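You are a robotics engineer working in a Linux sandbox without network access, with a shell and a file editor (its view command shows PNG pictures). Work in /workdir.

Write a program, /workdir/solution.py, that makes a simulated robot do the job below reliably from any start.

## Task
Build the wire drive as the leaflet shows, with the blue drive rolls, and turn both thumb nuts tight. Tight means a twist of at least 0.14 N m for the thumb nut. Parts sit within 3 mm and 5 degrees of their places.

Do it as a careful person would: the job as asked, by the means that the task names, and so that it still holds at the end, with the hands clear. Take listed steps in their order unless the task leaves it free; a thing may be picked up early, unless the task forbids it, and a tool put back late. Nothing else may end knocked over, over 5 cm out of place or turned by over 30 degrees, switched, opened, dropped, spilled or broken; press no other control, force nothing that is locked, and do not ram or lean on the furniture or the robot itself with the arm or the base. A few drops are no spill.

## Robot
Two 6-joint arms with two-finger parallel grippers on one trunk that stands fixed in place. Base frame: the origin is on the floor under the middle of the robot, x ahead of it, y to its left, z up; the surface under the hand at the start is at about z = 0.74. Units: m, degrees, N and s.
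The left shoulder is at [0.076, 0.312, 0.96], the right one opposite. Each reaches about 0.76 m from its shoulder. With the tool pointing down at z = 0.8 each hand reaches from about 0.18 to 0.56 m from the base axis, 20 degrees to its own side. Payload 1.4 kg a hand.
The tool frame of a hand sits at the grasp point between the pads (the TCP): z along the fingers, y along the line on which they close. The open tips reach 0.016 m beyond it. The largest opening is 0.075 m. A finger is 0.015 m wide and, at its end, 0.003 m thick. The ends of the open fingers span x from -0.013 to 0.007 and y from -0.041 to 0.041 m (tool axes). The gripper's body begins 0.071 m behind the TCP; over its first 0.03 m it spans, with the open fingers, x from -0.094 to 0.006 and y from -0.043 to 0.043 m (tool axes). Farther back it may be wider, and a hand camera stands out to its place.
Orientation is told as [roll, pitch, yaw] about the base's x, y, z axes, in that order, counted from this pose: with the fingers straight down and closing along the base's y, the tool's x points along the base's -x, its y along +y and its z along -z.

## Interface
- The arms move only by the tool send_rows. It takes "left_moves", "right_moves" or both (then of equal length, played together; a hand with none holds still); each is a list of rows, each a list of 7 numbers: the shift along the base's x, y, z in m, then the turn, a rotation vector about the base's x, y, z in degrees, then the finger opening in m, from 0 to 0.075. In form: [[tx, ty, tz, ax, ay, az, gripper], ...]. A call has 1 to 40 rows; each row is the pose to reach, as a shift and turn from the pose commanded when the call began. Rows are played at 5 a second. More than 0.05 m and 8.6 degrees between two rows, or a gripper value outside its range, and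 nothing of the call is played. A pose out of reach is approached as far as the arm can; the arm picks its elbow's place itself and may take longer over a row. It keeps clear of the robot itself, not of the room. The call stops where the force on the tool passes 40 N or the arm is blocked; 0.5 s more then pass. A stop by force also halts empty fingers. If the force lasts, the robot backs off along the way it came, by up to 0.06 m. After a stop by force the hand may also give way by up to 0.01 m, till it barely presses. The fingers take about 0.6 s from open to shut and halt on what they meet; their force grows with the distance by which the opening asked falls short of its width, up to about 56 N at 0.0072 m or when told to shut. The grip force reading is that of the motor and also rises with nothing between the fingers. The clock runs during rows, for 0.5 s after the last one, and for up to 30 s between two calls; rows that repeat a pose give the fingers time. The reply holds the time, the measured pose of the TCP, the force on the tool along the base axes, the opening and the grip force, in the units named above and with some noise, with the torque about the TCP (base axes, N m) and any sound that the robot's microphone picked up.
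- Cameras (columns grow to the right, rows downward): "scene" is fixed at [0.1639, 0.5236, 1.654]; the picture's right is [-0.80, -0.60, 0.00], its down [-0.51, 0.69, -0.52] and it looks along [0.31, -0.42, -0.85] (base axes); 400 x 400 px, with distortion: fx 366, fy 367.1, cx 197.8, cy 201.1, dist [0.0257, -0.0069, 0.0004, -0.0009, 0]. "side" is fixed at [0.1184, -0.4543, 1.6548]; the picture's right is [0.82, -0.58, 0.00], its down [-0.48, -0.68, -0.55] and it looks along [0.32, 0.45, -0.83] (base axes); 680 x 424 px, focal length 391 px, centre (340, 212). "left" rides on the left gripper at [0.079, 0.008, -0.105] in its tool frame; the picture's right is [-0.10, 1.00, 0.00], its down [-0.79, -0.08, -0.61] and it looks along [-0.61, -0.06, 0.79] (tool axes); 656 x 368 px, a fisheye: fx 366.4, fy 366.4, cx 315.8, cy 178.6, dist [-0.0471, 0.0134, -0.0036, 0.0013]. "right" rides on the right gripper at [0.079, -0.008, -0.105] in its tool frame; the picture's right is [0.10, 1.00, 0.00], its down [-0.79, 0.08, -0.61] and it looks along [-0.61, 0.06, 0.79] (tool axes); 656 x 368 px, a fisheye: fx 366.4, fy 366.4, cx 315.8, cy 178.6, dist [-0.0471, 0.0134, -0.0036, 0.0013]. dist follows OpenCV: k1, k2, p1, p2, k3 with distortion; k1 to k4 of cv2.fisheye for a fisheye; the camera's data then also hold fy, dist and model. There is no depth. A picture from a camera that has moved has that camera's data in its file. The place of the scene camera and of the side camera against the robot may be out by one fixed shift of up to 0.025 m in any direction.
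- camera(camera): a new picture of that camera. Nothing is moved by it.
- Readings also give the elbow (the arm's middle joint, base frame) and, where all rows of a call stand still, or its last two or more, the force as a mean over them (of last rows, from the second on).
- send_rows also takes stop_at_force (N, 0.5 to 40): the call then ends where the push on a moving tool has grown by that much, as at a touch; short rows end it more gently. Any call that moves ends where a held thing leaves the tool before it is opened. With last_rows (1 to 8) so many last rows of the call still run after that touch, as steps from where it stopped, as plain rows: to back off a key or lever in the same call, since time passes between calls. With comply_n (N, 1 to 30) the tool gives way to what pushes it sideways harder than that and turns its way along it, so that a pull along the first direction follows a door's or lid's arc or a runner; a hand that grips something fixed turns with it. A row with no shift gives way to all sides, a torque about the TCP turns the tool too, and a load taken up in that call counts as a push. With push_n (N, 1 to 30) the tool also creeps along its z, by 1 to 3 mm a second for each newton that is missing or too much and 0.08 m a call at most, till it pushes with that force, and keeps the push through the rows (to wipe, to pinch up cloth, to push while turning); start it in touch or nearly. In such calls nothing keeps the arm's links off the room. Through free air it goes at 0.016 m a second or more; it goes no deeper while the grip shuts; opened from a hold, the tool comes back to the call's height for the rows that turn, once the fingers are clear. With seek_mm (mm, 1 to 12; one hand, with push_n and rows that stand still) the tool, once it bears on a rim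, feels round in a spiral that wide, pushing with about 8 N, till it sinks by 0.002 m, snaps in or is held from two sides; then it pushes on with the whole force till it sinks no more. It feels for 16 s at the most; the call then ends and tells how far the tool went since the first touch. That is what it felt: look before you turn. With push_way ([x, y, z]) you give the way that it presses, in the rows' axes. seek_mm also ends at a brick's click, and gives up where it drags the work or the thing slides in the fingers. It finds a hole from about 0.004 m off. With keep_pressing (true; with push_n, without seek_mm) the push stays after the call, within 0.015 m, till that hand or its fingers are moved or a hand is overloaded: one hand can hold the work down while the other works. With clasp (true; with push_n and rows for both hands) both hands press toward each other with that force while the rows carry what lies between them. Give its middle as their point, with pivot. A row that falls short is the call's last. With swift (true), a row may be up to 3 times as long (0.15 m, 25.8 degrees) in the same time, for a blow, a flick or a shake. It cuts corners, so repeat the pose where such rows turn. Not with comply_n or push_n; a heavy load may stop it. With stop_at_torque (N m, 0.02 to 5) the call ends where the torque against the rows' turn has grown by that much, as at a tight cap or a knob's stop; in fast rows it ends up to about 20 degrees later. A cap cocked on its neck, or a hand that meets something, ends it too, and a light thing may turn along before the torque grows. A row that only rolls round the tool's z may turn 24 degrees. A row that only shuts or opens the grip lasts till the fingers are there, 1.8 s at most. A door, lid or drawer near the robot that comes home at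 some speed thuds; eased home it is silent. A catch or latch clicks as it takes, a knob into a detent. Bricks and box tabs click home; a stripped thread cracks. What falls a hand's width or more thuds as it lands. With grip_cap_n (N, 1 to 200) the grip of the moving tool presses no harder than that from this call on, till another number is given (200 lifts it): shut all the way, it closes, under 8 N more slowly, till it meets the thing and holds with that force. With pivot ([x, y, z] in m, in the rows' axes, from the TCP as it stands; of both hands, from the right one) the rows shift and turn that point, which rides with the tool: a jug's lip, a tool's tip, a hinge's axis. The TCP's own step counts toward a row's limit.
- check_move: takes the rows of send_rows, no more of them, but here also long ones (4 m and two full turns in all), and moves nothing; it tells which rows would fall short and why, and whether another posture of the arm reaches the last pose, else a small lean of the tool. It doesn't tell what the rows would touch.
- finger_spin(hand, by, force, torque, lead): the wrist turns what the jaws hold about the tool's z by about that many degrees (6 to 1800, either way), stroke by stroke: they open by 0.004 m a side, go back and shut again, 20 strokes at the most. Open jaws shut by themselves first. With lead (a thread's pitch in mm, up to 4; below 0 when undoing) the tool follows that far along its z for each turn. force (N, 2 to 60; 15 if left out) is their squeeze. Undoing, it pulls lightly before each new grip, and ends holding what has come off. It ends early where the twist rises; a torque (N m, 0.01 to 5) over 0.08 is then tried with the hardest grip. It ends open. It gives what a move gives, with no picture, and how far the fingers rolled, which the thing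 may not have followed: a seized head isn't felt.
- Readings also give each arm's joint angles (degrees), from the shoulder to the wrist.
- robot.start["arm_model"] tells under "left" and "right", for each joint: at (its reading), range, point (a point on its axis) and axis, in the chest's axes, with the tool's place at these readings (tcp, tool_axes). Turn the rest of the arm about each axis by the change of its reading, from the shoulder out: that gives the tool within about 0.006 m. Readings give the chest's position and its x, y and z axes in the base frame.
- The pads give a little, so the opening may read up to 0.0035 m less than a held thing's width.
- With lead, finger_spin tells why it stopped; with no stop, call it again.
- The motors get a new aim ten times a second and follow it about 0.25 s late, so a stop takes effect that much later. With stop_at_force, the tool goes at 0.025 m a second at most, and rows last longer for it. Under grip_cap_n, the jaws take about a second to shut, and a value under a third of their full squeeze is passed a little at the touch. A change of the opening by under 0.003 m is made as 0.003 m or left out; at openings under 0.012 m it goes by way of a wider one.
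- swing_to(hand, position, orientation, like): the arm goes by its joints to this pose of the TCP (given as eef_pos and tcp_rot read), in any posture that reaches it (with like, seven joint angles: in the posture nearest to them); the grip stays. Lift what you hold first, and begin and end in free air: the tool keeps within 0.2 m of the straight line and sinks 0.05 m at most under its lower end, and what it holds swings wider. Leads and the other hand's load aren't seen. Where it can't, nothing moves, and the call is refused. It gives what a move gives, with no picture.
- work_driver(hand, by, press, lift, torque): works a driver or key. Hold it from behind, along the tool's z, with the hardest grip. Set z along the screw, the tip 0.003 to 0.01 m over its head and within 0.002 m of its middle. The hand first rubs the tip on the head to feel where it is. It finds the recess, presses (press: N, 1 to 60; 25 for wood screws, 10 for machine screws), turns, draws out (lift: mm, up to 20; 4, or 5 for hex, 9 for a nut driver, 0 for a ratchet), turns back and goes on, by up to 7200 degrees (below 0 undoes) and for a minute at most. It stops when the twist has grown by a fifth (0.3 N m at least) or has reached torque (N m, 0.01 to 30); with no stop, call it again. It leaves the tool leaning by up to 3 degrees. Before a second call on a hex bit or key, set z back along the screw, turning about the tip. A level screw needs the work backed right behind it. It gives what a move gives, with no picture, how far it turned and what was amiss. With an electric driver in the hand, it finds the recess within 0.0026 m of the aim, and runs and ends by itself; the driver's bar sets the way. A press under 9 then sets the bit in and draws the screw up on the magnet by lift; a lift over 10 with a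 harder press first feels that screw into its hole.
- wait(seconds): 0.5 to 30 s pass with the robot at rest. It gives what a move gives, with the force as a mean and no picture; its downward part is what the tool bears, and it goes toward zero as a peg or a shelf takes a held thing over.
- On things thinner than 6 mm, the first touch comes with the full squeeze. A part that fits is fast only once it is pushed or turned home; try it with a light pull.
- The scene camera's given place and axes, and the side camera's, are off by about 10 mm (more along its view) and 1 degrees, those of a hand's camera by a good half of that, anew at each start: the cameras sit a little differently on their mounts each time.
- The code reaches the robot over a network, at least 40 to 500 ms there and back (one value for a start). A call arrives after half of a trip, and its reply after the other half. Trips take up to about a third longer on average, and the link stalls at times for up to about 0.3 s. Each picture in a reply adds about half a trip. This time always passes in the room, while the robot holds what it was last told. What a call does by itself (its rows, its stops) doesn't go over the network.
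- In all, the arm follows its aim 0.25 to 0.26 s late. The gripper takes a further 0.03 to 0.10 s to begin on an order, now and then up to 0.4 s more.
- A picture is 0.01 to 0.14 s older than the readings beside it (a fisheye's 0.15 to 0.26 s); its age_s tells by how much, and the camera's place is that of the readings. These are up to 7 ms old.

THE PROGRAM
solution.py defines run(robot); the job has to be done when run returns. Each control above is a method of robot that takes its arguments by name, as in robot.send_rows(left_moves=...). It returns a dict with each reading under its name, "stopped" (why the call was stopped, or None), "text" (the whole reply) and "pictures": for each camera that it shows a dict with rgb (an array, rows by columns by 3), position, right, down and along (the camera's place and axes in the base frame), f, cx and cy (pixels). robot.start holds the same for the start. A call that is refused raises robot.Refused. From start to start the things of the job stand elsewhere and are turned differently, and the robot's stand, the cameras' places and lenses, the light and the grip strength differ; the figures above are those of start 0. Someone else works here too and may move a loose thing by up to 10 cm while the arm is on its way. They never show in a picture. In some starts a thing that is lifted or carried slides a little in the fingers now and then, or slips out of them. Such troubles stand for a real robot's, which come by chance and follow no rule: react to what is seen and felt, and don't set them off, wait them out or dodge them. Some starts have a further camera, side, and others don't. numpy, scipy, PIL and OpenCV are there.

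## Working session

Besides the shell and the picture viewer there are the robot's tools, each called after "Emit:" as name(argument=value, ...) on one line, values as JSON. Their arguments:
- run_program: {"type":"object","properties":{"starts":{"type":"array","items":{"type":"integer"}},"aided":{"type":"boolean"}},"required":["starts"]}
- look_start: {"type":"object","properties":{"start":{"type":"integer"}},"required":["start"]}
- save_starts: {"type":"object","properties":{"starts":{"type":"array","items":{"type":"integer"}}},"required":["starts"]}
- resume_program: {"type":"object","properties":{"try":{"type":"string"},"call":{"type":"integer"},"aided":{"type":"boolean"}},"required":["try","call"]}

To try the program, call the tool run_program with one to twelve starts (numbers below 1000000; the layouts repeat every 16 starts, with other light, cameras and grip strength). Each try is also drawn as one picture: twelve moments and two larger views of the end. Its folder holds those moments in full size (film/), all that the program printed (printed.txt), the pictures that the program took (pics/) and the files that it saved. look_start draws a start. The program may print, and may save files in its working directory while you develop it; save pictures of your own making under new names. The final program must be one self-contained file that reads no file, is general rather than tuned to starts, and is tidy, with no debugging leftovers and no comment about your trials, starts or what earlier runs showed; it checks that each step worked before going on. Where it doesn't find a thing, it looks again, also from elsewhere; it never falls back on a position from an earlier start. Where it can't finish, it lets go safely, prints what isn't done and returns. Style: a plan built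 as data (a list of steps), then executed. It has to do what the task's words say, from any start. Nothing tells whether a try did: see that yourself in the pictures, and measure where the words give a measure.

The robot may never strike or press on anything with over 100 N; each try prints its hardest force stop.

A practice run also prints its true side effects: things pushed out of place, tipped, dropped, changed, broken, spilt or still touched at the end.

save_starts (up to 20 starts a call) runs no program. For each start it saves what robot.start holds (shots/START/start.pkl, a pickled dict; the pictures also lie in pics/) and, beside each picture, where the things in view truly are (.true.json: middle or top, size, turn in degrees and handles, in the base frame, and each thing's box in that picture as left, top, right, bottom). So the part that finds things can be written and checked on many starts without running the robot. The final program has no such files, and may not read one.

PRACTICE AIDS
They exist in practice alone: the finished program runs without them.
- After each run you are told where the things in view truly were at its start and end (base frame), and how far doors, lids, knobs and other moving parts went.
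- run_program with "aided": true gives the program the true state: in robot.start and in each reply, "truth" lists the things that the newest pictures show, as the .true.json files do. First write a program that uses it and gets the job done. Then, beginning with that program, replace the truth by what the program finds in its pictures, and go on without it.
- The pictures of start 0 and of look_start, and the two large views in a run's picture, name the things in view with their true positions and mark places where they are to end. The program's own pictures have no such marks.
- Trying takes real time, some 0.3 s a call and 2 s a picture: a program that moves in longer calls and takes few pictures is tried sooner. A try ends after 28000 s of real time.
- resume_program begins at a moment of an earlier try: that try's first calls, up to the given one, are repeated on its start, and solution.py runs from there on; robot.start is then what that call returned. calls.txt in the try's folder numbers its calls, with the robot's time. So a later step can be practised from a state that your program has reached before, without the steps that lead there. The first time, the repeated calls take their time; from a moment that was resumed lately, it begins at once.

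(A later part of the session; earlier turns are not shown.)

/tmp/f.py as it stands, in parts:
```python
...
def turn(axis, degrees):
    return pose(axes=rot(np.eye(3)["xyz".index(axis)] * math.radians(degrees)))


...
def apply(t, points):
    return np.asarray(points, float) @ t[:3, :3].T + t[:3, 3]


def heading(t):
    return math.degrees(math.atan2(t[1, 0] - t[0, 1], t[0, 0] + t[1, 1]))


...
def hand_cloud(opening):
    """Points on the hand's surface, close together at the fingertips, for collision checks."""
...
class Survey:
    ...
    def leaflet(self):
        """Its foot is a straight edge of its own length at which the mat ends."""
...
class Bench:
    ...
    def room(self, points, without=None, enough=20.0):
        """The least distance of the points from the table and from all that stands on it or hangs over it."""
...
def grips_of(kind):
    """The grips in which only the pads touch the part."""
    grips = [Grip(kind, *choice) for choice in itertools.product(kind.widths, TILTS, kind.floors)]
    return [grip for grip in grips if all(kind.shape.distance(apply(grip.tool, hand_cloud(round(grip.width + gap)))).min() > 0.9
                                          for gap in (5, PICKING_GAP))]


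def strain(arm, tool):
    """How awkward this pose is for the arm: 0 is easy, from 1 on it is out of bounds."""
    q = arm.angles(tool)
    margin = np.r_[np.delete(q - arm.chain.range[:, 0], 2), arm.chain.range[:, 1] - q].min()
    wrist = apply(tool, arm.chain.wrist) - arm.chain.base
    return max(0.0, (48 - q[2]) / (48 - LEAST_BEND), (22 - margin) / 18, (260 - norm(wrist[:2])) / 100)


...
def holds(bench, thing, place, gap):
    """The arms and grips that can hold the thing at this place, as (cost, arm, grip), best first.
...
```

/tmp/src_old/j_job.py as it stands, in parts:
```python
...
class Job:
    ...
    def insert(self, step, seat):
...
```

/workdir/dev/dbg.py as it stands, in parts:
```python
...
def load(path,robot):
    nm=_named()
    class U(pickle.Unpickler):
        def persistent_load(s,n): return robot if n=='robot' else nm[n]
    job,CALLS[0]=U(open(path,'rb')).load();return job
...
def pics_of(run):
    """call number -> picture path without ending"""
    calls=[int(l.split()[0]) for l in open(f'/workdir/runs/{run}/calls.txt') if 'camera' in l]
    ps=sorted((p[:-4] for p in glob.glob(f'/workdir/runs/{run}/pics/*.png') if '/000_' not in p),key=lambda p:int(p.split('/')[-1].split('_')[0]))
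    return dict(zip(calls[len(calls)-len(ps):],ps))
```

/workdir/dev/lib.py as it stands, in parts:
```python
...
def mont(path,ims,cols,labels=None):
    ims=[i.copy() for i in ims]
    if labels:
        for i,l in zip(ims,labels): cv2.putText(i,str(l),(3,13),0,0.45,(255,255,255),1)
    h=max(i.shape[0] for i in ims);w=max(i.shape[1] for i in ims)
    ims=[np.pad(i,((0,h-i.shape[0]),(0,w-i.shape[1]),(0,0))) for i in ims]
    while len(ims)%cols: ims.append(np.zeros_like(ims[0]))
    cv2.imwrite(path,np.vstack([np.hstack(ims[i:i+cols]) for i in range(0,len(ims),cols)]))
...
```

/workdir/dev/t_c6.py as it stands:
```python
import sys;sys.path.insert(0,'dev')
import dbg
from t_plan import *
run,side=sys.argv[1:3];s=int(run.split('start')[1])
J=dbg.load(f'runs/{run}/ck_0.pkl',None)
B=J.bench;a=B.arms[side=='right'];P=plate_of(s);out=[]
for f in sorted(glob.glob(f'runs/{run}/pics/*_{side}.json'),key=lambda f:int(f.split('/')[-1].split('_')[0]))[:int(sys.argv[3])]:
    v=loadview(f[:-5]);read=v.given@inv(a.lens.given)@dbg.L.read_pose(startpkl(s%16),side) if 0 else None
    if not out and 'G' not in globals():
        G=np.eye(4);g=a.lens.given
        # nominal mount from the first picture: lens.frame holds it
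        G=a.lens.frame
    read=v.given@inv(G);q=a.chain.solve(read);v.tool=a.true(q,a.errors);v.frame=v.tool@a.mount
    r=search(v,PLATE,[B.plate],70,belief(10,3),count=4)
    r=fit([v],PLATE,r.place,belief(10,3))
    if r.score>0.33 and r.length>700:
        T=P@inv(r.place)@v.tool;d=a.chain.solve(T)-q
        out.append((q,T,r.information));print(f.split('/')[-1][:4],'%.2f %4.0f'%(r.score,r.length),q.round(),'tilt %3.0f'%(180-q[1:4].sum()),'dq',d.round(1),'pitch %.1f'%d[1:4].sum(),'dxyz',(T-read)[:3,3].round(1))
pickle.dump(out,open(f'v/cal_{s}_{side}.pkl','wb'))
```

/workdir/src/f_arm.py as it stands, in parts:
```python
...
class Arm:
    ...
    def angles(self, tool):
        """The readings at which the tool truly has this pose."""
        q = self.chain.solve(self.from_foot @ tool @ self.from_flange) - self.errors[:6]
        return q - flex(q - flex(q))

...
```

Emit:
run_program(starts=[100,101,102,103,104,109], aided=true)

```text
start 100: the program ran to its end; ended at 1354 s after 507 calls; force stops 0; side effects: none; picture: runs/039_start100/film.png
truly, at the start (base frame, m): small gear middle [0.43, 0.12, 0.749], turned -106.0 degrees; large gear middle [0.34, 0.058, 0.75], turned -62.0 degrees; drive roll middle [0.408, -0.238, 0.746], turned -77.0 degrees; left-hand pressure arm middle [0.551, 0.321, 0.761], turned -61.0 degrees; tensioner middle [0.638, -0.255, 0.752], turned -97.0 degrees; large gear middle [0.427, 0.256, 0.75], turned -71.0 degrees; drive roll middle [0.544, -0.402, 0.746], turned -79.0 degrees; right-hand pressure arm middle [0.587, 0.131, 0.761], turned -94.0 degrees; tensioner middle [0.756, -0.253, 0.752], turned -84.0 degrees; middle wire guide middle [0.461, 0.067, 0.757], turned -123.0 degrees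; inlet guide middle [0.525, 0.202, 0.757], turned -97.0 degrees; thumb nut middle [0.626, -0.35, 0.747], turned -116.0 degrees; thumb nut middle [0.357, -0.331, 0.747], turned -120.0 degrees; drive roll middle [0.463, -0.315, 0.746], turned -90.0 degrees; drive roll middle [0.538, -0.24, 0.746], turned -90.0 degrees
truly, at the end (base frame, m): small gear middle [0.469, -0.05, 0.799], turned -135.0 degrees; large gear middle [0.482, -0.019, 0.8], turned -71.0 degrees; drive roll middle [0.482, -0.019, 0.804], turned 36.0 degrees; left-hand pressure arm middle [0.531, -0.009, 0.811], turned -89.0 degrees; tensioner middle [0.551, 0.02, 0.802], turned -90.0 degrees; large gear middle [0.482, -0.081, 0.8], turned -95.0 degrees; drive roll middle [0.482, -0.081, 0.804], turned 12.0 degrees; right-hand pressure arm middle [0.531, -0.091, 0.811], turned -91.0 degrees; tensioner middle [0.551, -0.12, 0.802], turned -90.0 degrees; middle wire guide middle [0.503, -0.05, 0.801], turned -90.0 degrees; inlet guide middle [0.503, 0.019, 0.801], turned -90.0 degrees; thumb nut middle [0.483, -0.081, 0.818], turned -60.0 degrees; thumb nut middle [0.483, -0.019, 0.818], turned -65.0 degrees; drive roll middle [0.463, -0.315, 0.746], turned -90.0 degrees; drive roll middle [0.538, -0.24, 0.746], turned -90.0 degrees

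start 101: the program ran to its end; ended at 1188 s after 459 calls; force stops 0; side effects: none; picture: runs/039_start101/film.png
truly, at the start (base frame, m): small gear middle [0.341, 0.16, 0.749], turned -58.0 degrees; large gear middle [0.487, 0.282, 0.75], turned -93.0 degrees; drive roll middle [0.464, -0.134, 0.746], turned -95.0 degrees; left-hand pressure arm middle [0.59, 0.419, 0.761], turned -86.0 degrees; tensioner middle [0.573, -0.065, 0.752], turned -105.0 degrees; large gear middle [0.494, 0.42, 0.75], turned -119.0 degrees; drive roll middle [0.552, -0.336, 0.746], turned -88.0 degrees; right-hand pressure arm middle [0.605, 0.285, 0.761], turned -89.0 degrees; tensioner middle [0.68, -0.215, 0.752], turned -86.0 degrees; middle wire guide middle [0.511, 0.197, 0.757], turned -103.0 degrees; inlet guide middle [0.568, 0.166, 0.757], turned -52.0 degrees; thumb nut middle [0.642, -0.139, 0.747], turned -72.0 degrees; thumb nut middle [0.393, -0.263, 0.747], turned -70.0 degrees; drive roll middle [0.463, -0.215, 0.746], turned -90.0 degrees; drive roll middle [0.538, -0.14, 0.746], turned -90.0 degrees
truly, at the end (base frame, m): small gear middle [0.469, 0.05, 0.799], turned -55.0 degrees; large gear middle [0.483, 0.019, 0.8], turned -111.0 degrees; drive roll middle [0.483, 0.02, 0.804], turned 104.0 degrees; left-hand pressure arm middle [0.531, 0.092, 0.811], turned -89.0 degrees; tensioner middle [0.551, -0.02, 0.802], turned -90.0 degrees; large gear middle [0.483, 0.081, 0.8], turned 173.0 degrees; drive roll middle [0.483, 0.082, 0.804], turned 74.0 degrees; right-hand pressure arm middle [0.531, 0.008, 0.811], turned -90.0 degrees; tensioner middle [0.551, 0.12, 0.802], turned -89.0 degrees; middle wire guide middle [0.503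, 0.05, 0.801], turned -90.0 degrees; inlet guide middle [0.503, 0.119, 0.801], turned -91.0 degrees; thumb nut middle [0.483, 0.019, 0.818], turned -32.0 degrees; thumb nut middle [0.483, 0.081, 0.818], turned -4.0 degrees; drive roll middle [0.463, -0.215, 0.746], turned -90.0 degrees

start 102: the program ran to its end; ended at 1286 s after 470 calls; force stops 0; side effects: none; picture: runs/039_start102/film.png
truly, at the start (base frame, m): small gear middle [0.56, 0.218, 0.749], turned -121.0 degrees; large gear middle [0.413, 0.184, 0.75], turned -90.0 degrees; drive roll middle [0.387, -0.036, 0.746], turned -83.0 degrees; left-hand pressure arm middle [0.641, 0.409, 0.761], turned -95.0 degrees; tensioner middle [0.549, -0.066, 0.752], turned -59.0 degrees; large gear middle [0.366, 0.33, 0.75], turned -99.0 degrees; drive roll middle [0.563, -0.305, 0.746], turned -102.0 degrees; right-hand pressure arm middle [0.637, 0.155, 0.761], turned -64.0 degrees; tensioner middle [0.629, -0.21, 0.752], turned -69.0 degrees; middle wire guide middle [0.506, 0.238, 0.757], turned -92.0 degrees; inlet guide middle [0.506, 0.181, 0.757], turned -68.0 degrees; thumb nut middle [0.524, -0.242, 0.747], turned -69.0 degrees; thumb nut middle [0.401, -0.165, 0.747], turned -111.0 degrees; drive roll middle [0.463, -0.215, 0.746], turned -90.0 degrees
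truly, at the end (base frame, m): small gear middle [0.469, 0.05, 0.799], turned -151.0 degrees; large gear middle [0.483, 0.081, 0.8], turned -122.0 degrees; drive roll middle [0.483, 0.082, 0.804], turned 39.0 degrees; left-hand pressure arm middle [0.531, 0.091, 0.811], turned -89.0 degrees; tensioner middle [0.551, -0.019, 0.802], turned -89.0 degrees; large gear middle [0.483, 0.019, 0.8], turned -123.0 degrees; drive roll middle [0.483, 0.02, 0.804], turned 121.0 degrees; right-hand pressure arm middle [0.531, 0.009, 0.811], turned -91.0 degrees; tensioner middle [0.551, 0.12, 0.802], turned -90.0 degrees; middle wire guide middle [0.503, 0.05, 0.801], turned -90.0 degrees; inlet guide middle [0.503, 0.119, 0.801], turned -90.0 degrees; thumb nut middle [0.483, 0.019, 0.818], turned -28.0 degrees; thumb nut middle [0.483, 0.081, 0.818], turned -55.0 degrees; drive roll middle [0.463, -0.215, 0.746], turned -90.0 degrees

start 103: the program ran to its end; ended at 1019 s after 406 calls; force stops 0; side effects: none; picture: runs/039_start103/film.png
truly, at the start (base frame, m): small gear middle [0.339, 0.107, 0.749], turned -107.0 degrees; large gear middle [0.373, 0.215, 0.75], turned -77.0 degrees; drive roll middle [0.376, -0.128, 0.746], turned -123.0 degrees; left-hand pressure arm middle [0.63, 0.424, 0.761], turned -86.0 degrees; tensioner middle [0.645, -0.131, 0.752], turned -91.0 degrees; large gear middle [0.462, 0.374, 0.75], turned -87.0 degrees; drive roll middle [0.533, -0.338, 0.746], turned -84.0 degrees; right-hand pressure arm middle [0.661, 0.169, 0.761], turned -79.0 degrees; tensioner middle [0.694, -0.255, 0.752], turned -115.0 degrees; middle wire guide middle [0.525, 0.2, 0.757], turned -106.0 degrees; inlet guide middle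 [0.42, 0.277, 0.757], turned -90.0 degrees; thumb nut middle [0.517, -0.194, 0.747], turned -116.0 degrees; thumb nut middle [0.337, -0.28, 0.747], turned -121.0 degrees; drive roll middle [0.463, -0.215, 0.746], turned -90.0 degrees
truly, at the end (base frame, m): small gear middle [0.469, 0.05, 0.799], turned -90.0 degrees; large gear middle [0.483, 0.081, 0.8], turned -118.0 degrees; drive roll middle [0.483, 0.082, 0.804], turned -17.0 degrees; left-hand pressure arm middle [0.53, 0.091, 0.811], turned -89.0 degrees; tensioner middle [0.645, -0.131, 0.752], turned -91.0 degrees; large gear middle [0.483, 0.019, 0.8], turned -151.0 degrees; drive roll middle [0.483, 0.019, 0.804], turned 9.0 degrees; right-hand pressure arm middle [0.661, 0.169, 0.761], turned -79.0 degrees; tensioner middle [0.694, -0.255, 0.752], turned -115.0 degrees; middle wire guide middle [0.503, 0.05, 0.801], turned -90.0 degrees; inlet guide middle [0.503, 0.12, 0.801], turned -90.0 degrees; thumb nut middle [0.483, 0.081, 0.818], turned -63.0 degrees; thumb nut middle [0.483, 0.019, 0.818], turned -67.0 degrees; drive roll middle [0.463, -0.215, 0.746], turned -90.0 degrees

start 104: the program ran to its end; ended at 1079 s after 428 calls; force stops 0; side effects: none; picture: runs/039_start104/film.png
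truly, at the start (base frame, m): small gear middle [0.449, -0.149, 0.749], turned -158.0 degrees; large gear middle [0.396, -0.111, 0.75], turned -113.0 degrees; drive roll middle [0.24, -0.327, 0.746], turned -121.0 degrees; left-hand pressure arm middle [0.659, -0.134, 0.761], turned -134.0 degrees; tensioner middle [0.348, -0.458, 0.752], turned -153.0 degrees; large gear middle [0.579, -0.104, 0.75], turned -118.0 degrees; drive roll middle [0.218, -0.618, 0.746], turned -137.0 degrees; right-hand pressure arm middle [0.605, -0.246, 0.761], turned -137.0 degrees; tensioner middle [0.35, -0.579, 0.752], turned -160.0 degrees; middle wire guide middle [0.51, -0.264, 0.757], turned -131.0 degrees; inlet guide middle [0.499, -0.182, 0.757], turned -115.0 degrees; thumb nut middle [0.258, -0.41, 0.747], turned -165.0 degrees; thumb nut middle [0.1, -0.488, 0.747], turned -139.0 degrees; drive roll middle [0.282, -0.479, 0.746], turned -135.0 degrees; drive roll middle [0.176, -0.479, 0.746], turned -135.0 degrees; leaflet middle [0.63, -0.452, 0.873], turned -137.0 degrees
truly, at the end (base frame, m): small gear middle [0.367, -0.296, 0.799], turned -177.0 degrees; large gear middle [0.399, -0.284, 0.8], turned -162.0 degrees; drive roll middle [0.355, -0.328, 0.804], turned -2.0 degrees; left-hand pressure arm middle [0.44, -0.31, 0.811], turned -134.0 degrees; tensioner middle [0.376, -0.403, 0.802], turned -135.0 degrees; large gear middle [0.355, -0.328, 0.8], turned -149.0 degrees; drive roll middle [0.398, -0.283, 0.804], turned -64.0 degrees; right-hand pressure arm middle [0.381, -0.369, 0.811], turned -136.0 degrees; tensioner middle [0.474, -0.304, 0.802], turned -135.0 degrees; middle wire guide middle [0.391, -0.32, 0.801], turned -135.0 degrees; inlet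 guide middle [0.44, -0.271, 0.801], turned -135.0 degrees; thumb nut middle [0.399, -0.284, 0.818], turned -81.0 degrees; thumb nut middle [0.355, -0.328, 0.818], turned -101.0 degrees; drive roll middle [0.282, -0.479, 0.746], turned -135.0 degrees; drive roll middle [0.176, -0.479, 0.746], turned -135.0 degrees; leaflet middle [0.63, -0.452, 0.873], turned -137.0 degrees

start 109: the program ran to its end; ended at 402 s after 164 calls; force stops 0; side effects: none; picture: runs/039_start109/film.png
truly, at the start (base frame, m): small gear middle [0.348, 0.1, 0.749], turned -65.0 degrees; large gear middle [0.392, 0.266, 0.75], turned -116.0 degrees; drive roll middle [0.393, -0.082, 0.746], turned -59.0 degrees; left-hand pressure arm middle [0.59, 0.384, 0.761], turned -55.0 degrees; tensioner middle [0.573, -0.065, 0.752], turned -81.0 degrees; large gear middle [0.485, 0.405, 0.75], turned -87.0 degrees; drive roll middle [0.549, -0.303, 0.746], turned -101.0 degrees; right-hand pressure arm middle [0.606, 0.237, 0.761], turned -119.0 degrees; tensioner middle [0.754, -0.217, 0.752], turned -99.0 degrees; middle wire guide middle [0.416, 0.145, 0.757], turned -77.0 degrees; inlet guide middle [0.478, 0.304, 0.757], turned -83.0 degrees; thumb nut middle [0.621, -0.138, 0.747], turned -77.0 degrees; thumb nut middle [0.338, -0.249, 0.747], turned -77.0 degrees; drive roll middle [0.463, -0.215, 0.746], turned -90.0 degrees; drive roll middle [0.538, -0.14, 0.746], turned -90.0 degrees
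truly, at the end (base frame, m): small gear middle [0.469, 0.05, 0.799], turned -40.0 degrees; large gear middle [0.482, 0.081, 0.8], turned -173.0 degrees; drive roll middle [0.482, 0.082, 0.804], turned -75.0 degrees; left-hand pressure arm middle [0.59, 0.384, 0.761], turned -55.0 degrees; tensioner middle [0.573, -0.065, 0.752], turned -81.0 degrees; large gear middle [0.483, 0.019, 0.8], turned -111.0 degrees; drive roll middle [0.541, -0.267, 0.746], turned -94.0 degrees; right-hand pressure arm middle [0.606, 0.237, 0.761], turned -119.0 degrees; tensioner middle [0.754, -0.217, 0.752], turned -99.0 degrees; middle wire guide middle [0.416, 0.145, 0.757], turned -77.0 degrees; inlet guide middle [0.478, 0.304, 0.757], turned -83.0 degrees; thumb nut middle [0.621, -0.138, 0.747], turned -77.0 degrees; thumb nut middle [0.338, -0.249, 0.747], turned -77.0 degrees; drive roll middle [0.463, -0.215, 0.746], turned -90.0 degrees
```

```bash
cd /workdir; python3 dev/st.py 039 | cut -c1-420
```

```text
== 100 [505 1347s
     [108 290s] !! 109 send_rows stopped in row 11 (right hand): the held thing left the tool; the commanded pose is now the measured one ['heard:
     [108 290s] fit left blue roll: the right arm stopped short: stopped in row 11 (right hand): the held thing left the tool; the commanded pose 
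     [209 580s] !! 212 send_rows stopped in row 5 (right hand): the torque grew by the amount asked; the commanded pose is now the measured one []
     [269 717s] !! 272 send_rows stopped in row 9 (right hand): the torque grew by the amount asked; the commanded pose is now the measured one []
     [296 799s] !! 299 send_rows stopped in row 14 (right hand): the torque grew by the amount asked; the commanded pose is now the measured one [
     [360 944s] SLID inlet guide [ 0.33 -0.11  2.02 -0.15 -4.72 -0.03] 
     [403 1062s] !! 404 send_rows stopped in row 6 (left hand): the held thing left the tool; the commanded pose is now the measured one []
     [403 1062s] fit right pressure arm: the left arm stopped short: stopped in row 6 (left hand): the held thing left the tool; the commanded pose
== 101 [457 1181s
     [43 105s] fit small gear: something has been moved
     [208 552s] !! 211 send_rows stopped in row 5 (left hand): the torque grew by the amount asked; the commanded pose is now the measured one []
     [252 650s] !! 255 send_rows stopped in row 4 (left hand): the torque grew by the amount asked; the commanded pose is now the measured one []
     [291 772s] !! 294 send_rows stopped in row 5 (left hand): the torque grew by the amount asked; the commanded pose is now the measured one []
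     [324 834s] SLID middle guide [-2.78  0.06  1.13  0.05 -0.96 -0.  ] 
== 102 [468 1278s
     [204 559s] !! 207 send_rows stopped in row 5 (left hand): the torque grew by the amount asked; the commanded pose is now the measured one []
     [283 778s] !! 286 send_rows stopped in row 6 (left hand): the torque grew by the amount asked; the commanded pose is now the measured one []
     [389 1049s] SLID right pressure arm [-1.34  0.29  0.68  0.34  1.7   0.15] 
     [446 1220s] fit right tensioner: something has been moved
== 103 [404 1008s
     [64 154s] !! 65 send_rows stopped in row 15 (left hand): the held thing left the tool; the commanded pose is now the measured one ['heard: t
     [64 154s] fit left large gear: the left arm stopped short: stopped in row 15 (left hand): the held thing left the tool; the commanded pose i
     [195 502s] !! 198 send_rows stopped in row 4 (left hand): the torque grew by the amount asked; the commanded pose is now the measured one []
     [210 542s] !! 213 send_rows stopped in row 4 (left hand): the torque grew by the amount asked; the commanded pose is now the measured one []
     [289 742s] !! 292 send_rows stopped in row 5 (right hand): the torque grew by the amount asked; the commanded pose is now the measured one []
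     [404 1008s] fit right pressure arm: no arm can bring the right pressure arm
     [404 1008s] fit right pressure arm: no arm can bring the right pressure arm
     [404 1008s] fit right pressure arm: no arm can bring the right pressure arm
     [404 1008s] fit right pressure arm: no arm can bring the right pressure arm
     [404 1008s] fit right pressure arm: no arm can bring the right pressure arm
     [404 1008s] fit right pressure arm: no arm can bring the right pressure arm
     [404 1008s] fit right pressure arm: no arm can bring the right pressure arm
     [404 1008s] fit right pressure arm: no arm can bring the right pressure arm
     [404 1008s] fit right pressure arm: no arm can bring the right pressure arm
     [404 1008s] fit right pressure arm: no arm can bring the right pressure arm
     [404 1008s] Stopped: gave up after 10 tries
     [404 1008s] Not done: fit right pressure arm, fit left tensioner, fit right tensioner
== 104 [426 1074s
     [217 576s] !! 220 send_rows stopped in row 4 (right hand): the torque grew by the amount asked; the commanded pose is now the measured one []
     [292 771s] !! 295 send_rows stopped in row 5 (right hand): the torque grew by the amount asked; the commanded pose is now the measured one []
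== 109 [162 379s
     [149 352s] !! 150 send_rows stopped in row 10 (right hand): the held thing left the tool; the commanded pose is now the measured one []
     [149 352s] fit right blue roll: the right arm stopped short: stopped in row 10 (right hand): the held thing left the tool; the commanded pose
     [162 379s] fit right blue roll: the blue drive roll needs another grip
     [162 379s] fit right blue roll: no arm can bring the right blue roll
     [162 379s] fit right blue roll: no arm can bring the right blue roll
     [162 379s] fit right blue roll: no arm can bring the right blue roll
     [162 379s] fit right blue roll: no arm can bring the right blue roll
     [162 379s] fit right blue roll: no arm can bring the right blue roll
     [162 379s] fit right blue roll: no arm can bring the right blue roll
     [162 379s] fit right blue roll: no arm can bring the right blue roll
     [162 379s] fit right blue roll: no arm can bring the right blue roll
     [162 379s] Stopped: gave up after 10 tries
     [162 379s] Not done: fit right blue roll, start left thumb nut, tighten left thumb nut, start right thumb nut, tighten right thumb nut, fit m
small gear grasp [-1.3 -0.4 -1.2] [1.2 1.1 0.6] from [ 0.2  0.1 -0.3] [0.9 0.4 1.5] err [1.4 0.1 0.1] [0.4 0.3 0.3]
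     100l24 +(-3,0>0,0) | 101l16 +(-5,0>1,0) | 102l16 +(-2,0>0,0) | 103l16 +(-3,0>0,-1) | 104r8 -(-2,0>0,0)-(-2,0>0,0)-(-2,0>0,0)-(-2,0>0,-1)-(-2,0>0,0)+(-3,0>0,1) | 109l16 +(-3,0>0,0)
left large gear grasp [-0.9  0.6 -1.1] [0.8 1.1 0.9] from [-0.   0.2 -1.9] [0.7 0.6 1.3] err [-0.7  0.2 -0.2] [0.8 0.4 0.4]
     100r16 +(-3,0>-2,0) | 101l16 +(-3,1>-2,0) | 102l16 +(-3,0>-1,0) | 103l16 +(-4,0>-1,0) | 104r8 +(-2,0>-2,-1) | 109l16 +(-3,1>-2,1)
right large gear grasp [-0.6  0.2 -0.5] [0.6 0.9 0.6] from [ 0.4 -0.1 -2.1] [0.5 0.3 1.4] err [-0.9  0.4 -0. ] [0.7 0.3 0.5]
     100l32 +(-3,0>-3,-1) | 101l16 +(-3,0>-2,0) | 102l16 +(-3,0>-1,0) | 103l16 +(-2,0>-1,-1) | 104r24 +(-3,0>-4,-1) | 109l16 +(-2,0>-2,0)
left blue roll grasp [-0.8 -0.2 -1.1] [1.2 1.2 0.9] from [-0.2 -0.  -1.4] [0.8 0.5 1.2] err [ 1.7  0.1 -0. ] [0.6 0.3 0.4]
     100r16 +(-3,0>1,0) | 101r32 +(-5,0>0,-1) | 102l16 +(-3,1>0,-1) | 103l16 +(-3,0>1,0) | 104r8 +(-2,0>0,0) | 109l16 +(-3,0>0,-1)
right blue roll grasp [-0.5  0.7 -2.3] [2.  1.3 2.6] from [ 0.3  0.1 -1.5] [0.7 0.5 1.6] err [ 1.  -0.3  0.1] [0.2 0.1 0.3]
     100r16 +(-2,0>0,0) | 101r24 +(-2,0>0,0) | 102r24 -(-4,1>-3,-1)+(-1,1>-1,-1) | 103r16 +(-3,-1>0,0) | 104r-8 -(-3,0>0,1)+(-3,0>1,1)
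left thumb nut grasp [-0.4 -0.6  0.7] [1.5 1.3 0.7] from [ 1.3 -0.5 -0.7] [1.3 0.5 2.1] err [-1.1 -0.2  0.4] [1.1 0.4 0.4]
     100r16 +(0,0>-1,0) | 101r32 +(-1,-1>-1,-1) | 102l24 +(-2,0>-1,-1) | 103r32 +(-2,-1>-1,0) | 104r0 +(-4,0>1,0)
right thumb nut grasp [ 0.2  0.3 -1. ] [1.6 0.8 1. ] from [-0.2  0.1 -0.9] [1.7 0.4 1.2] err [-1.   0.1  0.1] [0.4 0.4 0.3]
     100r24 +(-5,0>-1,0) | 101r32 +(-2,0>-2,0) | 102r24 +(-1,0>-1,-1) | 103r16 +(-5,1>0,0) | 104r-8 +(-3,0>1,0)
middle guide grasp [-1.4  1.1 -2.5] [1.5 0.8 1.7] from [ 1.1 -0.1 -0.2] [1.4 0.5 1.9] err [1.2 0.3 0.2] [0.8 0.3 0.5]
     100r24 +(-2,0>0,-1) | 101l24 +(-3,-1>0,-1) | 102l24 +(-2,0>0,0) | 103l24 -(-1,0>-1,1)-(-2,-1>-1,1)-(-2,-1>0,1)-(-3,-2>-1,1)-(-2,-1>-2,0)+(2,0>0,-1) | 104r8 +(-3,0>-1,1)
inlet guide grasp [-0.3  0.1 -1.6] [0.8 1.5 1.5] from [-0.2  0.4  0.4] [0.5 0.6 1.7] err [-0.8 -0.  -0.2] [2.4 0.4 0.2]
     100l24 +(-4,1>-4,2)+(-4,1>0,1) | 101l32 +(-3,0>-2,2) | 102l16 -(-3,0>0,0)+(-3,1>-2,2) | 103l16 +(-3,0>0,0) | 104r16 +(-4,0>0,0)
left pressure arm grasp [-0.5  1.9 -0.8] [1.3 0.5 1.8] from [-0.3  0.1 -1.7] [0.7 0.3 1.4] err [ 0.9 -0.   0.5] [0.4 0.4 0.2]
     100l32 +(-4,0>-1,-1) | 101l24 +(-3,0>0,-1) | 102l32 +(-3,0>-1,-1) | 103l32 +(-3,0>0,-1) | 104r40 +(-4,0>-1,-2)
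right pressure arm grasp [-0.7  0.4  0. ] [1.  1.8 1.5] from [ 0.6  0.1 -0.6] [1.3 0.4 1.4] err [ 0.9 -0.1  0.3] [0.6 0.5 0.1]
     100r24 -(-3,0>-3,-1)+(-2,1>-1,-1) | 101l32 +(-3,0>0,-3) | 102l40 -(-3,0>-5,0)-(-2,0>-3,0)-(0,1>-2,0)+(-2,-1>0,-1) | 104r24 +(-5,0>0,1)
left tensioner grasp [-1.7  0.  -2.7] [1.6 0.9 1.3] from [ 1.2  0.3 -0.4] [0.5 0.4 1.5] err [-1.2 -0.2  0.7] [0.6 0.4 0.5]
     100r32 +(-3,0>-2,0) | 101l24 +(-2,0>-2,-1) | 102l24 -(-1,1>-1,-1)+(-1,1>-1,-1) | 104r0 +(-2,1>-1,0)
right tensioner grasp [-0.2 -0.5 -0.5] [1.1 1.4 1.7] from [-0.9 -0.6 -0.8] [0.7 1.4 0.6] err [-1.6  0.   1. ] [1.  0.4 0.3]
     100r24 +(-3,0>-2,1) | 101r24 +(-5,-3>-2,0) | 102r32 +(-4,0>-1,0) | 104r0 +(-3,1>-1,0)
```

```bash
cd /workdir && grep -h -B6 -A14 "left the tool" runs/039_start109/out.txt | grep -v settled | cut -c1-250 | head -40; grep -h -A12 "left the tool" runs/039_start100/out.txt runs/039_start103/out.txt | grep -v settled | cut -c1-300 | grep -v "^--" | grep "heard\|found\|WAY\|left the"
```

```text
[146 347s] spot blue drive roll 16 0.58 [ 0.8   0.48 -0.14  0.27  0.89 -0.  ]
[146 347s] at grasp [-0.39 -0.92 -1.7 ]
[148 351s] spot blue drive roll 16 0.58 [ 0.33 -0.25 -0.16  0.31  0.85 -0.  ]
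[148 351s] at grasp [ 0.64  0.43 -0.06]
[149 352s] closed 38.00 40
   !! 150 send_rows stopped in row 10 (right hand): the held thing left the tool; the commanded pose is now the measured one []
fit right blue roll: the right arm stopped short: stopped in row 10 (right hand): the held thing left the tool; the commanded pose is now the measured one
[156 367s] found blue drive roll 0.11 [ 917.46 -284.83  731.36] 0.42
[160 373s] found blue drive roll 0.45 [ 522.46 -270.56  738.65] 0.12
[160 373s] WAY right blue roll [ 522. -271.] right 2.50 tilt 24 closing 0 2.0 
[162 379s] confirm yellow drive roll 1.00 0.38 [2. 8.]
[162 379s] confirm blue drive roll 1.00 0.40 [-2. 10.]
[162 379s] spot blue drive roll 30 0.62 [ 8.   12.38 -8.84  2.32  0.26  2.39]
fit right blue roll: the blue drive roll needs another grip
fit right blue roll: no arm can bring the right blue roll
fit right blue roll: no arm can bring the right blue roll
fit right blue roll: no arm can bring the right blue roll
fit right blue roll: no arm can bring the right blue roll
fit right blue roll: no arm can bring the right blue roll
fit right blue roll: no arm can bring the right blue roll
fit right blue roll: no arm can bring the right blue roll
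   !! 109 send_rows stopped in row 11 (right hand): the held thing left the tool; the commanded pose is now the measured one ['heard: thud']
fit left blue roll: the right arm stopped short: stopped in row 11 (right hand): the held thing left the tool; the commanded pose is now the measured one
[113 300s] found blue drive roll 0.67 [ 419.71 -187.6   739.65] 0.00
[113 300s] WAY left blue roll [ 420. -188.] right 1.91 tilt 16 closing 15 2.0 
   !! 404 send_rows stopped in row 6 (left hand): the held thing left the tool; the commanded pose is now the measured one []
fit right pressure arm: the left arm stopped short: stopped in row 6 (left hand): the held thing left the tool; the commanded pose is now the measured one
[408 1069s] found right pressure arm 0.53 [599.03 159.78 738.69] -94.70
[408 1069s] WAY right pressure arm [599. 160.] left 1.28 tilt 24 closing 90 30.0 RELAY [357. -42.]
   !! 65 send_rows stopped in row 15 (left hand): the held thing left the tool; the commanded pose is now the measured one ['heard: thud']
fit left large gear: the left arm stopped short: stopped in row 15 (left hand): the held thing left the tool; the commanded pose is now the measured one
[69 164s] found large gear 0.56 [471.69 235.83 740.08] 1.99
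[69 164s] WAY left large gear [369. 210.] left 0.33 tilt 16 closing 345 10.2 
```

```bash
cd /workdir && cat > dev/t_p2.py <<'EOF'
from dbg import *
run,k=sys.argv[1],int(sys.argv[2]);J=load(f'/workdir/runs/{run}/ck_{k}.pkl',None);B=J.bench;st=PLAN[k+1]
for t in B.loose: print(t.kind.name,t.place[:3,3].round(),round(heading(t.place)),t.lost)
print('leaflet',B.leaflet[:3,3],heading(B.leaflet),'bare',len(B.bare))
for t in B.loose:
  if t.kind is st.kind:
    takes,puts=holds(B,t,t.place,PICKING_GAP),holds(B,t,B.plate@st.seat@turn('z',st.swing),PLACING_GAP)
    for n,o in(('takes',takes),('puts',puts)): print(n,len(o),[(round(c,1),a.side[0],g.tilt,g.closing,g.floor) for c,a,g in o[:14]])
    for a in B.arms:
        r=[(round(strain(a,t.place@g.tool),2),g.tilt,g.closing,g.floor,round(B.room(apply(t.place@g.tool,hand_cloud(round(g.width+14))),t),1),a.angles(t.place@g.tool).round()) for g in grips_of(t.kind)]
        for x in sorted(r,key=lambda x:x[0])[:6]: print(a.side,x)
EOF
python3 dev/t_p2.py 039_start103 11
```

```text
yellow drive roll [ 455. -222.  740.] 0 False
yellow drive roll [ 532. -148.  739.] 0 False
right pressure arm [670. 189. 739.] -79 False
tensioner [ 613. -139.  738.] -92 False
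tensioner [ 662. -251.  741.] -116 False
leaflet [753.01 155.93 739.62] -99.9944423760771 bare 161
takes 0 []
puts 36 [(np.float64(0.9), 'r', 32, 90, 30.0), (np.float64(1.2), 'r', 32, 90, 33.5), (np.float64(1.8), 'r', 40, 90, 30.0), (np.float64(1.8), 'r', 40, 90, 33.5), (np.float64(1.9), 'l', 40, 90, 30.0), (np.float64(2.0), 'l', 40, 90, 33.5), (np.float64(2.0), 'l', 32, 90, 30.0), (np.float64(2.3), 'r', 46, 180, 30.0), (np.float64(2.4), 'l', 32, 90, 33.5), (np.float64(2.4), 'r', 52, 180, 30.0), (np.float64(2.7), 'r', 46, 180, 33.5), (np.float64(2.7), 'r', 52, 180, 33.5), (np.float64(3.0), 'r', 46, 90, 30.0), (np.float64(3.0), 'r', 46, 90, 33.5)]
left (0.0, 46, 90, 30.0, np.float64(-1.5), array([ 16.,  68.,  53.,  19., 111.,  19.]))
left (0.0, 46, 90, 33.5, np.float64(-5.0), array([ 16.,  67.,  53.,  19., 111.,  19.]))
left (0.0, 52, 90, 30.0, np.float64(-4.6), array([ 17.,  64.,  65.,   5., 114.,  18.]))
left (0.0, 52, 90, 33.5, np.float64(-1.1), array([ 17.,  64.,  64.,   6., 114.,  18.]))
left (np.float64(0.34), 40, 90, 30.0, np.float64(-2.9), array([ 16.,  75.,  36.,  35., 109.,  20.]))
left (np.float64(0.35), 40, 90, 33.5, np.float64(0.6), array([ 16.,  75.,  35.,  35., 109.,  20.]))
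right (np.float64(2.71), 52, 90, 30.0, np.float64(-4.6), array([ 42., 119., -50.,  58., 112.,  21.]))
right (np.float64(2.71), 52, 90, 33.5, np.float64(-1.1), array([ 42., 119., -50.,  58., 112.,  21.]))
right (np.float64(2.95), 46, 90, 30.0, np.float64(-1.5), array([ 41., 122., -58.,  69., 109.,  23.]))
right (np.float64(2.95), 46, 90, 33.5, np.float64(-5.0), array([ 41., 121., -58.,  70., 109.,  23.]))
right (np.float64(3.08), -24, 270, 30.0, np.float64(7.7), array([  42.,  124.,  -63.,   94.,  100., -151.]))
right (np.float64(3.08), -24, 270, 33.5, np.float64(7.7), array([  42.,  124.,  -63.,   94.,  100., -151.]))
```

```bash
cd /workdir && grep -h "calibrate\|STOCK\|locate" runs/039_start10[0-9]/out.txt | cut -c1-250; python3 dev/t_c6.py 039_start109 right 30
```

```text
[5 12s] calibrate right 0.55 [ 3.28  2.65 -0.49 -0.23 -0.15 -0.29]
[7 17s] calibrate right 0.62 [-1.5  -0.97 -0.67 -0.58 -0.45  0.04]
[9 21s] calibrate right 0.55 [-0.9   0.44  0.82 -0.45  0.47  0.11]
[11 26s] calibrate right 0.51 [-2.17 -0.76  2.2   0.47  0.4   0.15]
[13 30s] calibrate right 0.49 [ 0.58  2.17 -0.83 -0.09 -0.01 -0.07]
[26 57s] calibrate left 0.59 [ 3.21 -7.45  3.24 -0.22 -2.    1.77]
[28 62s] calibrate left 0.58 [-3.15  3.03  0.09  0.14  0.12  0.39]
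[30 66s] calibrate left 0.54 [-0.89 -0.01  1.37  0.24 -0.05  0.06]
[32 70s] calibrate left 0.62 [-2.04  1.22  2.51  0.41  0.14 -0.04]
[34 74s] calibrate left 0.58 [-3.11  1.73  0.07  0.06 -0.06  0.22]
[40 92s] STOCK 19 views; plate [497.49 -47.68 790.1 ] -89.74 leaflet [721.99  -4.99 739.79] -75.97 bare 151 lost [] res [0.71 0.89 0.58 0.13 0.14 0.13]
[5 11s] calibrate left 0.50 [ 4.45 -1.5  -1.04  0.09  0.16 -0.04]
[7 16s] calibrate left 0.58 [-0.59  0.87  0.4  -0.72 -0.04  0.18]
[9 19s] calibrate left 0.53 [-0.52 -0.32  0.33  0.01  0.01  0.38]
[11 23s] calibrate left 0.54 [-0.28 -0.94  1.01 -0.01 -0.07  0.03]
[13 26s] calibrate left 0.56 [-1.43  0.17  2.04  0.06 -0.04 -0.09]
[24 54s] calibrate right 0.58 [-9.97 10.27 -1.38 -0.01 -0.67  1.62]
[26 58s] calibrate right 0.63 [ 2.03  2.04 -1.44 -0.09  0.35 -0.2 ]
[28 62s] calibrate right 0.59 [-1.04  0.8   1.49 -0.08  0.43 -0.14]
[30 65s] calibrate right 0.56 [ 0.47 -0.03  0.21  0.22  0.11 -0.04]
[32 70s] calibrate right 0.59 [ 0.37  1.85  3.89  0.59 -0.1   0.19]
[40 86s] STOCK 19 views; plate [495.35  46.42 790.73] -90.24 leaflet [659.82 100.04 739.92] -87.73 bare 136 lost [] res [0.35 0.51 0.55 0.15 0.1  0.12]
[5 13s] calibrate left 0.55 [ 0.64  0.18 -0.58 -0.21  0.22 -0.01]
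[7 18s] calibrate left 0.56 [-0.6   0.67  0.56 -0.5  -0.01  0.2 ]
[9 21s] calibrate left 0.56 [-0.63  0.75  0.54  0.04 -0.01  0.29]
[11 25s] calibrate left 0.55 [-0.31 -0.74  0.63  0.04  0.1   0.11]
[13 29s] calibrate left 0.55 [-0.72  0.67  2.43  0.51  0.03 -0.07]
[26 55s] calibrate right 0.52 [-9.45  6.1   7.01  1.97  0.5  -0.56]
[28 59s] calibrate right 0.57 [ 1.13  1.99 -1.15 -0.19 -0.01 -0.17]
[30 63s] calibrate right 0.52 [ 0.68 -0.11  1.35 -0.06  0.16 -0.01]
[32 67s] calibrate right 0.46 [ 0.44 -0.52  0.73  0.18 -0.06 -0.2 ]
[34 72s] calibrate right 0.52 [ 0.34  2.59  3.96  0.74 -0.03  0.37]
[42 92s] STOCK 20 views; plate [493.83  50.74 790.53] -89.77 leaflet [706.72  23.01 740.18] -94.33 bare 151 lost [] res [0.43 0.46 0.6  0.14 0.08 0.13]
[398 1070s] locate 0.39 0.39 483.09 [ 0.07 -0.32  1.49  0.01  0.06  0.02]
[5 11s] calibrate left 0.47 [-0.65  1.56 -0.38 -0.03  0.14  0.01]
[7 15s] calibrate left 0.50 [-1.02  1.06 -0.99 -0.63 -0.1   0.29]
[9 19s] calibrate left 0.49 [-0.14 -0.1   0.11 -0.    0.05  0.11]
[11 23s] calibrate left 0.57 [-1.01  1.02 -0.53  0.03  0.2   0.  ]
[13 26s] calibrate left 0.50 [ 0.05  0.36  2.95  0.45 -0.3  -0.14]
[24 49s] calibrate right 0.62 [-25.33  -6.71  15.64   2.46   3.49  -0.12]
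[26 53s] calibrate right 0.64 [ 2.77  2.74 -0.79  0.03  0.12 -0.29]
[28 57s] calibrate right 0.57 [ 0.96 -0.49  1.75  0.2   0.07 -0.01]
[30 61s] calibrate right 0.63 [ 1.91  2.31  2.53  0.72 -0.14 -0.16]
[32 64s] calibrate right 0.60 [ 3.04  2.75  0.25  0.24  0.04 -0.25]
[40 84s] STOCK 19 views; plate [497.75  42.8  790.19] -90.71 leaflet [753.01 155.93 739.62] -99.99 bare 161 lost [] res [0.66 1.01 0.55 0.17 0.13 0.15]
[5 10s] calibrate right 0.58 [-0.51  1.9   0.05  0.42  0.36  0.04]
[7 15s] calibrate right 0.60 [ 1.11  1.85  1.12 -0.63 -0.03 -0.17]
[9 18s] calibrate right 0.60 [-0.08 -0.59  1.19 -0.5   0.59  0.06]
[11 22s] calibrate right 0.61 [-0.13 -0.01  1.21  0.05  0.12  0.06]
[13 26s] calibrate right 0.61 [0.92 0.97 0.06 0.29 0.41 0.18]
[28 57s] calibrate left 0.57 [-13.58   0.97  -6.69  -1.36   1.14   0.3 ]
[30 60s] calibrate left 0.53 [-3.5   0.55 -1.89 -0.19  0.15  0.08]
[32 63s] calibrate left 0.54 [ 0.79 -0.75  0.43  0.03  0.14  0.03]
[34 66s] calibrate left 0.55 [-2.28  0.32  1.75  0.18  0.06 -0.22]
[36 70s] calibrate left 0.60 [-1.36 -0.02  0.99 -0.05  0.06  0.03]
[38 77s] STOCK 18 views; plate [ 385.76 -324.14  789.89] -135.34 leaflet [ 563.97 -389.54  739.85] -138.42 bare 115 lost [] res [0.77 0.42 0.27 0.15 0.16 0.12]
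[9 21s] calibrate left 0.56 [-4.91  3.49 -0.31 -0.56  0.1   0.21]
[11 25s] calibrate left 0.52 [-2.39  1.77  0.04  0.03  0.09  0.23]
[13 28s] calibrate left 0.56 [-0.01  0.61  0.58  0.11  0.04  0.24]
[15 32s] calibrate left 0.54 [-0.44  1.13  2.28  0.51 -0.01 -0.08]
[17 35s] calibrate left 0.54 [-2.92  1.45 -0.11  0.02 -0.07  0.29]
[28 57s] calibrate right 0.57 [ 23.33  -1.25 -12.    -3.97  -1.95  -4.23]
[30 61s] calibrate right 0.24 [ 13.55 -23.6  -22.19  -1.76  -4.7    2.  ]
[32 65s] calibrate right 0.58 [-16.83  21.9   32.15   2.9    2.7    0.07]
[34 68s] calibrate right 0.59 [ 23.26 -13.73 -19.3   -1.59  -3.79  -0.34]
[36 71s] calibrate right 0.59 [11.57 -1.78 -7.93  1.51 -4.45 -0.82]
[44 87s] STOCK 21 views; plate [500.46  40.23 789.73] -91.03 leaflet [765.97  25.25 739.33] -87.74 bare 163 lost ['small gear', 'yellow drive roll', 'thumb nut', 'tensioner'] res [5.25 6.18 5.95 0.65 0.95 0.68]
000_ 0.37 1550 [31. 15. 85. 81. 90. 30.] tilt  -1 dq [ 2.1 -2.9  2.6 -3.8  0.2 -2.1] pitch -4.1 dxyz [-2.4  8.9  1.7]
035_ 0.57 2041 [38. 32. 76. 51. 90.  0.] tilt  21 dq [ 1.6 -3.3  4.5 -5.2  0.6 -2.9] pitch -3.9 dxyz [-3.   8.4  5.7]
040_ 0.51 1983 [ 37.  16. 117.  15.  89.   2.] tilt  32 dq [ 2.  -3.2  6.8 -3.6  1.2 -2.7] pitch 0.1 dxyz [-23.1  -7.8 -10.4]
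043_ 0.59 1998 [ 56.  35.  80.  44. 122.  60.] tilt  21 dq [ 2.2 -1.9  2.6 -3.1  0.4 -1.8] pitch -2.4 dxyz [-12.6  10.8   5. ]
045_ 0.58 2128 [ 53.  60.  28.  85. 116.  75.] tilt   8 dq [ 2.2 -6.2 10.9 -8.4  0.1 -2. ] pitch -3.8 dxyz [-12.9  15.4   6.1]
048_ 0.59 1061 [ 13.   4. 109.  69.  90.  71.] tilt  -2 dq [ 1.4 -3.8  2.7 -3.2  0.1 -2.9] pitch -4.3 dxyz [-3.4  4.7  4.4]
050_ 0.59 1708 [11. 40. 52. 81. 89.  1.] tilt   7 dq [ 1.2 -6.2  9.3 -7.7  0.5 -3.2] pitch -4.5 dxyz [-2.   4.6  2.8]
064_ 0.55 1898 [22. 39. 52. 81. 89.  1.] tilt   7 dq [ 1.4 -5.9  9.3 -8.   0.5 -2.7] pitch -4.6 dxyz [-2.1  6.3  1. ]
077_ 0.58 1696 [10. 40. 51. 81. 89.  1.] tilt   8 dq [ 1.  -6.2  9.2 -7.6  0.5 -3.2] pitch -4.5 dxyz [-1.5  3.1  3.5]
183_ 0.53 1103 [ 13.   5. 108.  69.  89.  71.] tilt  -2 dq [ 1.1 -3.8  2.6 -3.  -0.1 -3.1] pitch -4.2 dxyz [-3.1  3.9  5. ]
190_ 0.52 1902 [22. 39. 53. 80. 88. -0.] tilt   7 dq [ 1.3 -6.   9.5 -8.1  0.5 -2.8] pitch -4.7 dxyz [-2.4  5.8  1.1]
192_ 0.54 1715 [11. 40. 52. 81. 88.  1.] tilt   7 dq [ 1.1 -6.   8.9 -7.3  0.4 -3.3] pitch -4.4 dxyz [-1.8  4.3  3.6]
```

```bash
cd /workdir && python3 - <<'EOF'
import sys;sys.path.insert(0,'dev')
from dbg import *
P=pics_of('039_start109');ims=[];lab=[]
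for n in (28,30,32,34,36,38):
    i=cv2.imread(P[n]+'.png')[::-1,::-1].copy();ims.append(i);lab.append(str(n)+' '+P[n].split('/')[-1]+str(json.load(open(P[n]+'.json'))['age_s']))
mont('v/a.png',ims,3,lab)
EOF
sed -n 24,40p runs/039_start109/calls.txt
```

```text
24 49.8 s send_rows
25 49.8 s camera
26 52.9 s send_rows
27 56.9 s send_rows
28 57.0 s camera
29 60.8 s send_rows
30 60.9 s camera
31 64.6 s send_rows
32 64.7 s camera
33 68.1 s send_rows
34 68.1 s camera
35 71.4 s send_rows
36 71.4 s camera
37 76.9 s send_rows
38 77.0 s camera
39 80.6 s send_rows
40 80.6 s camera
```

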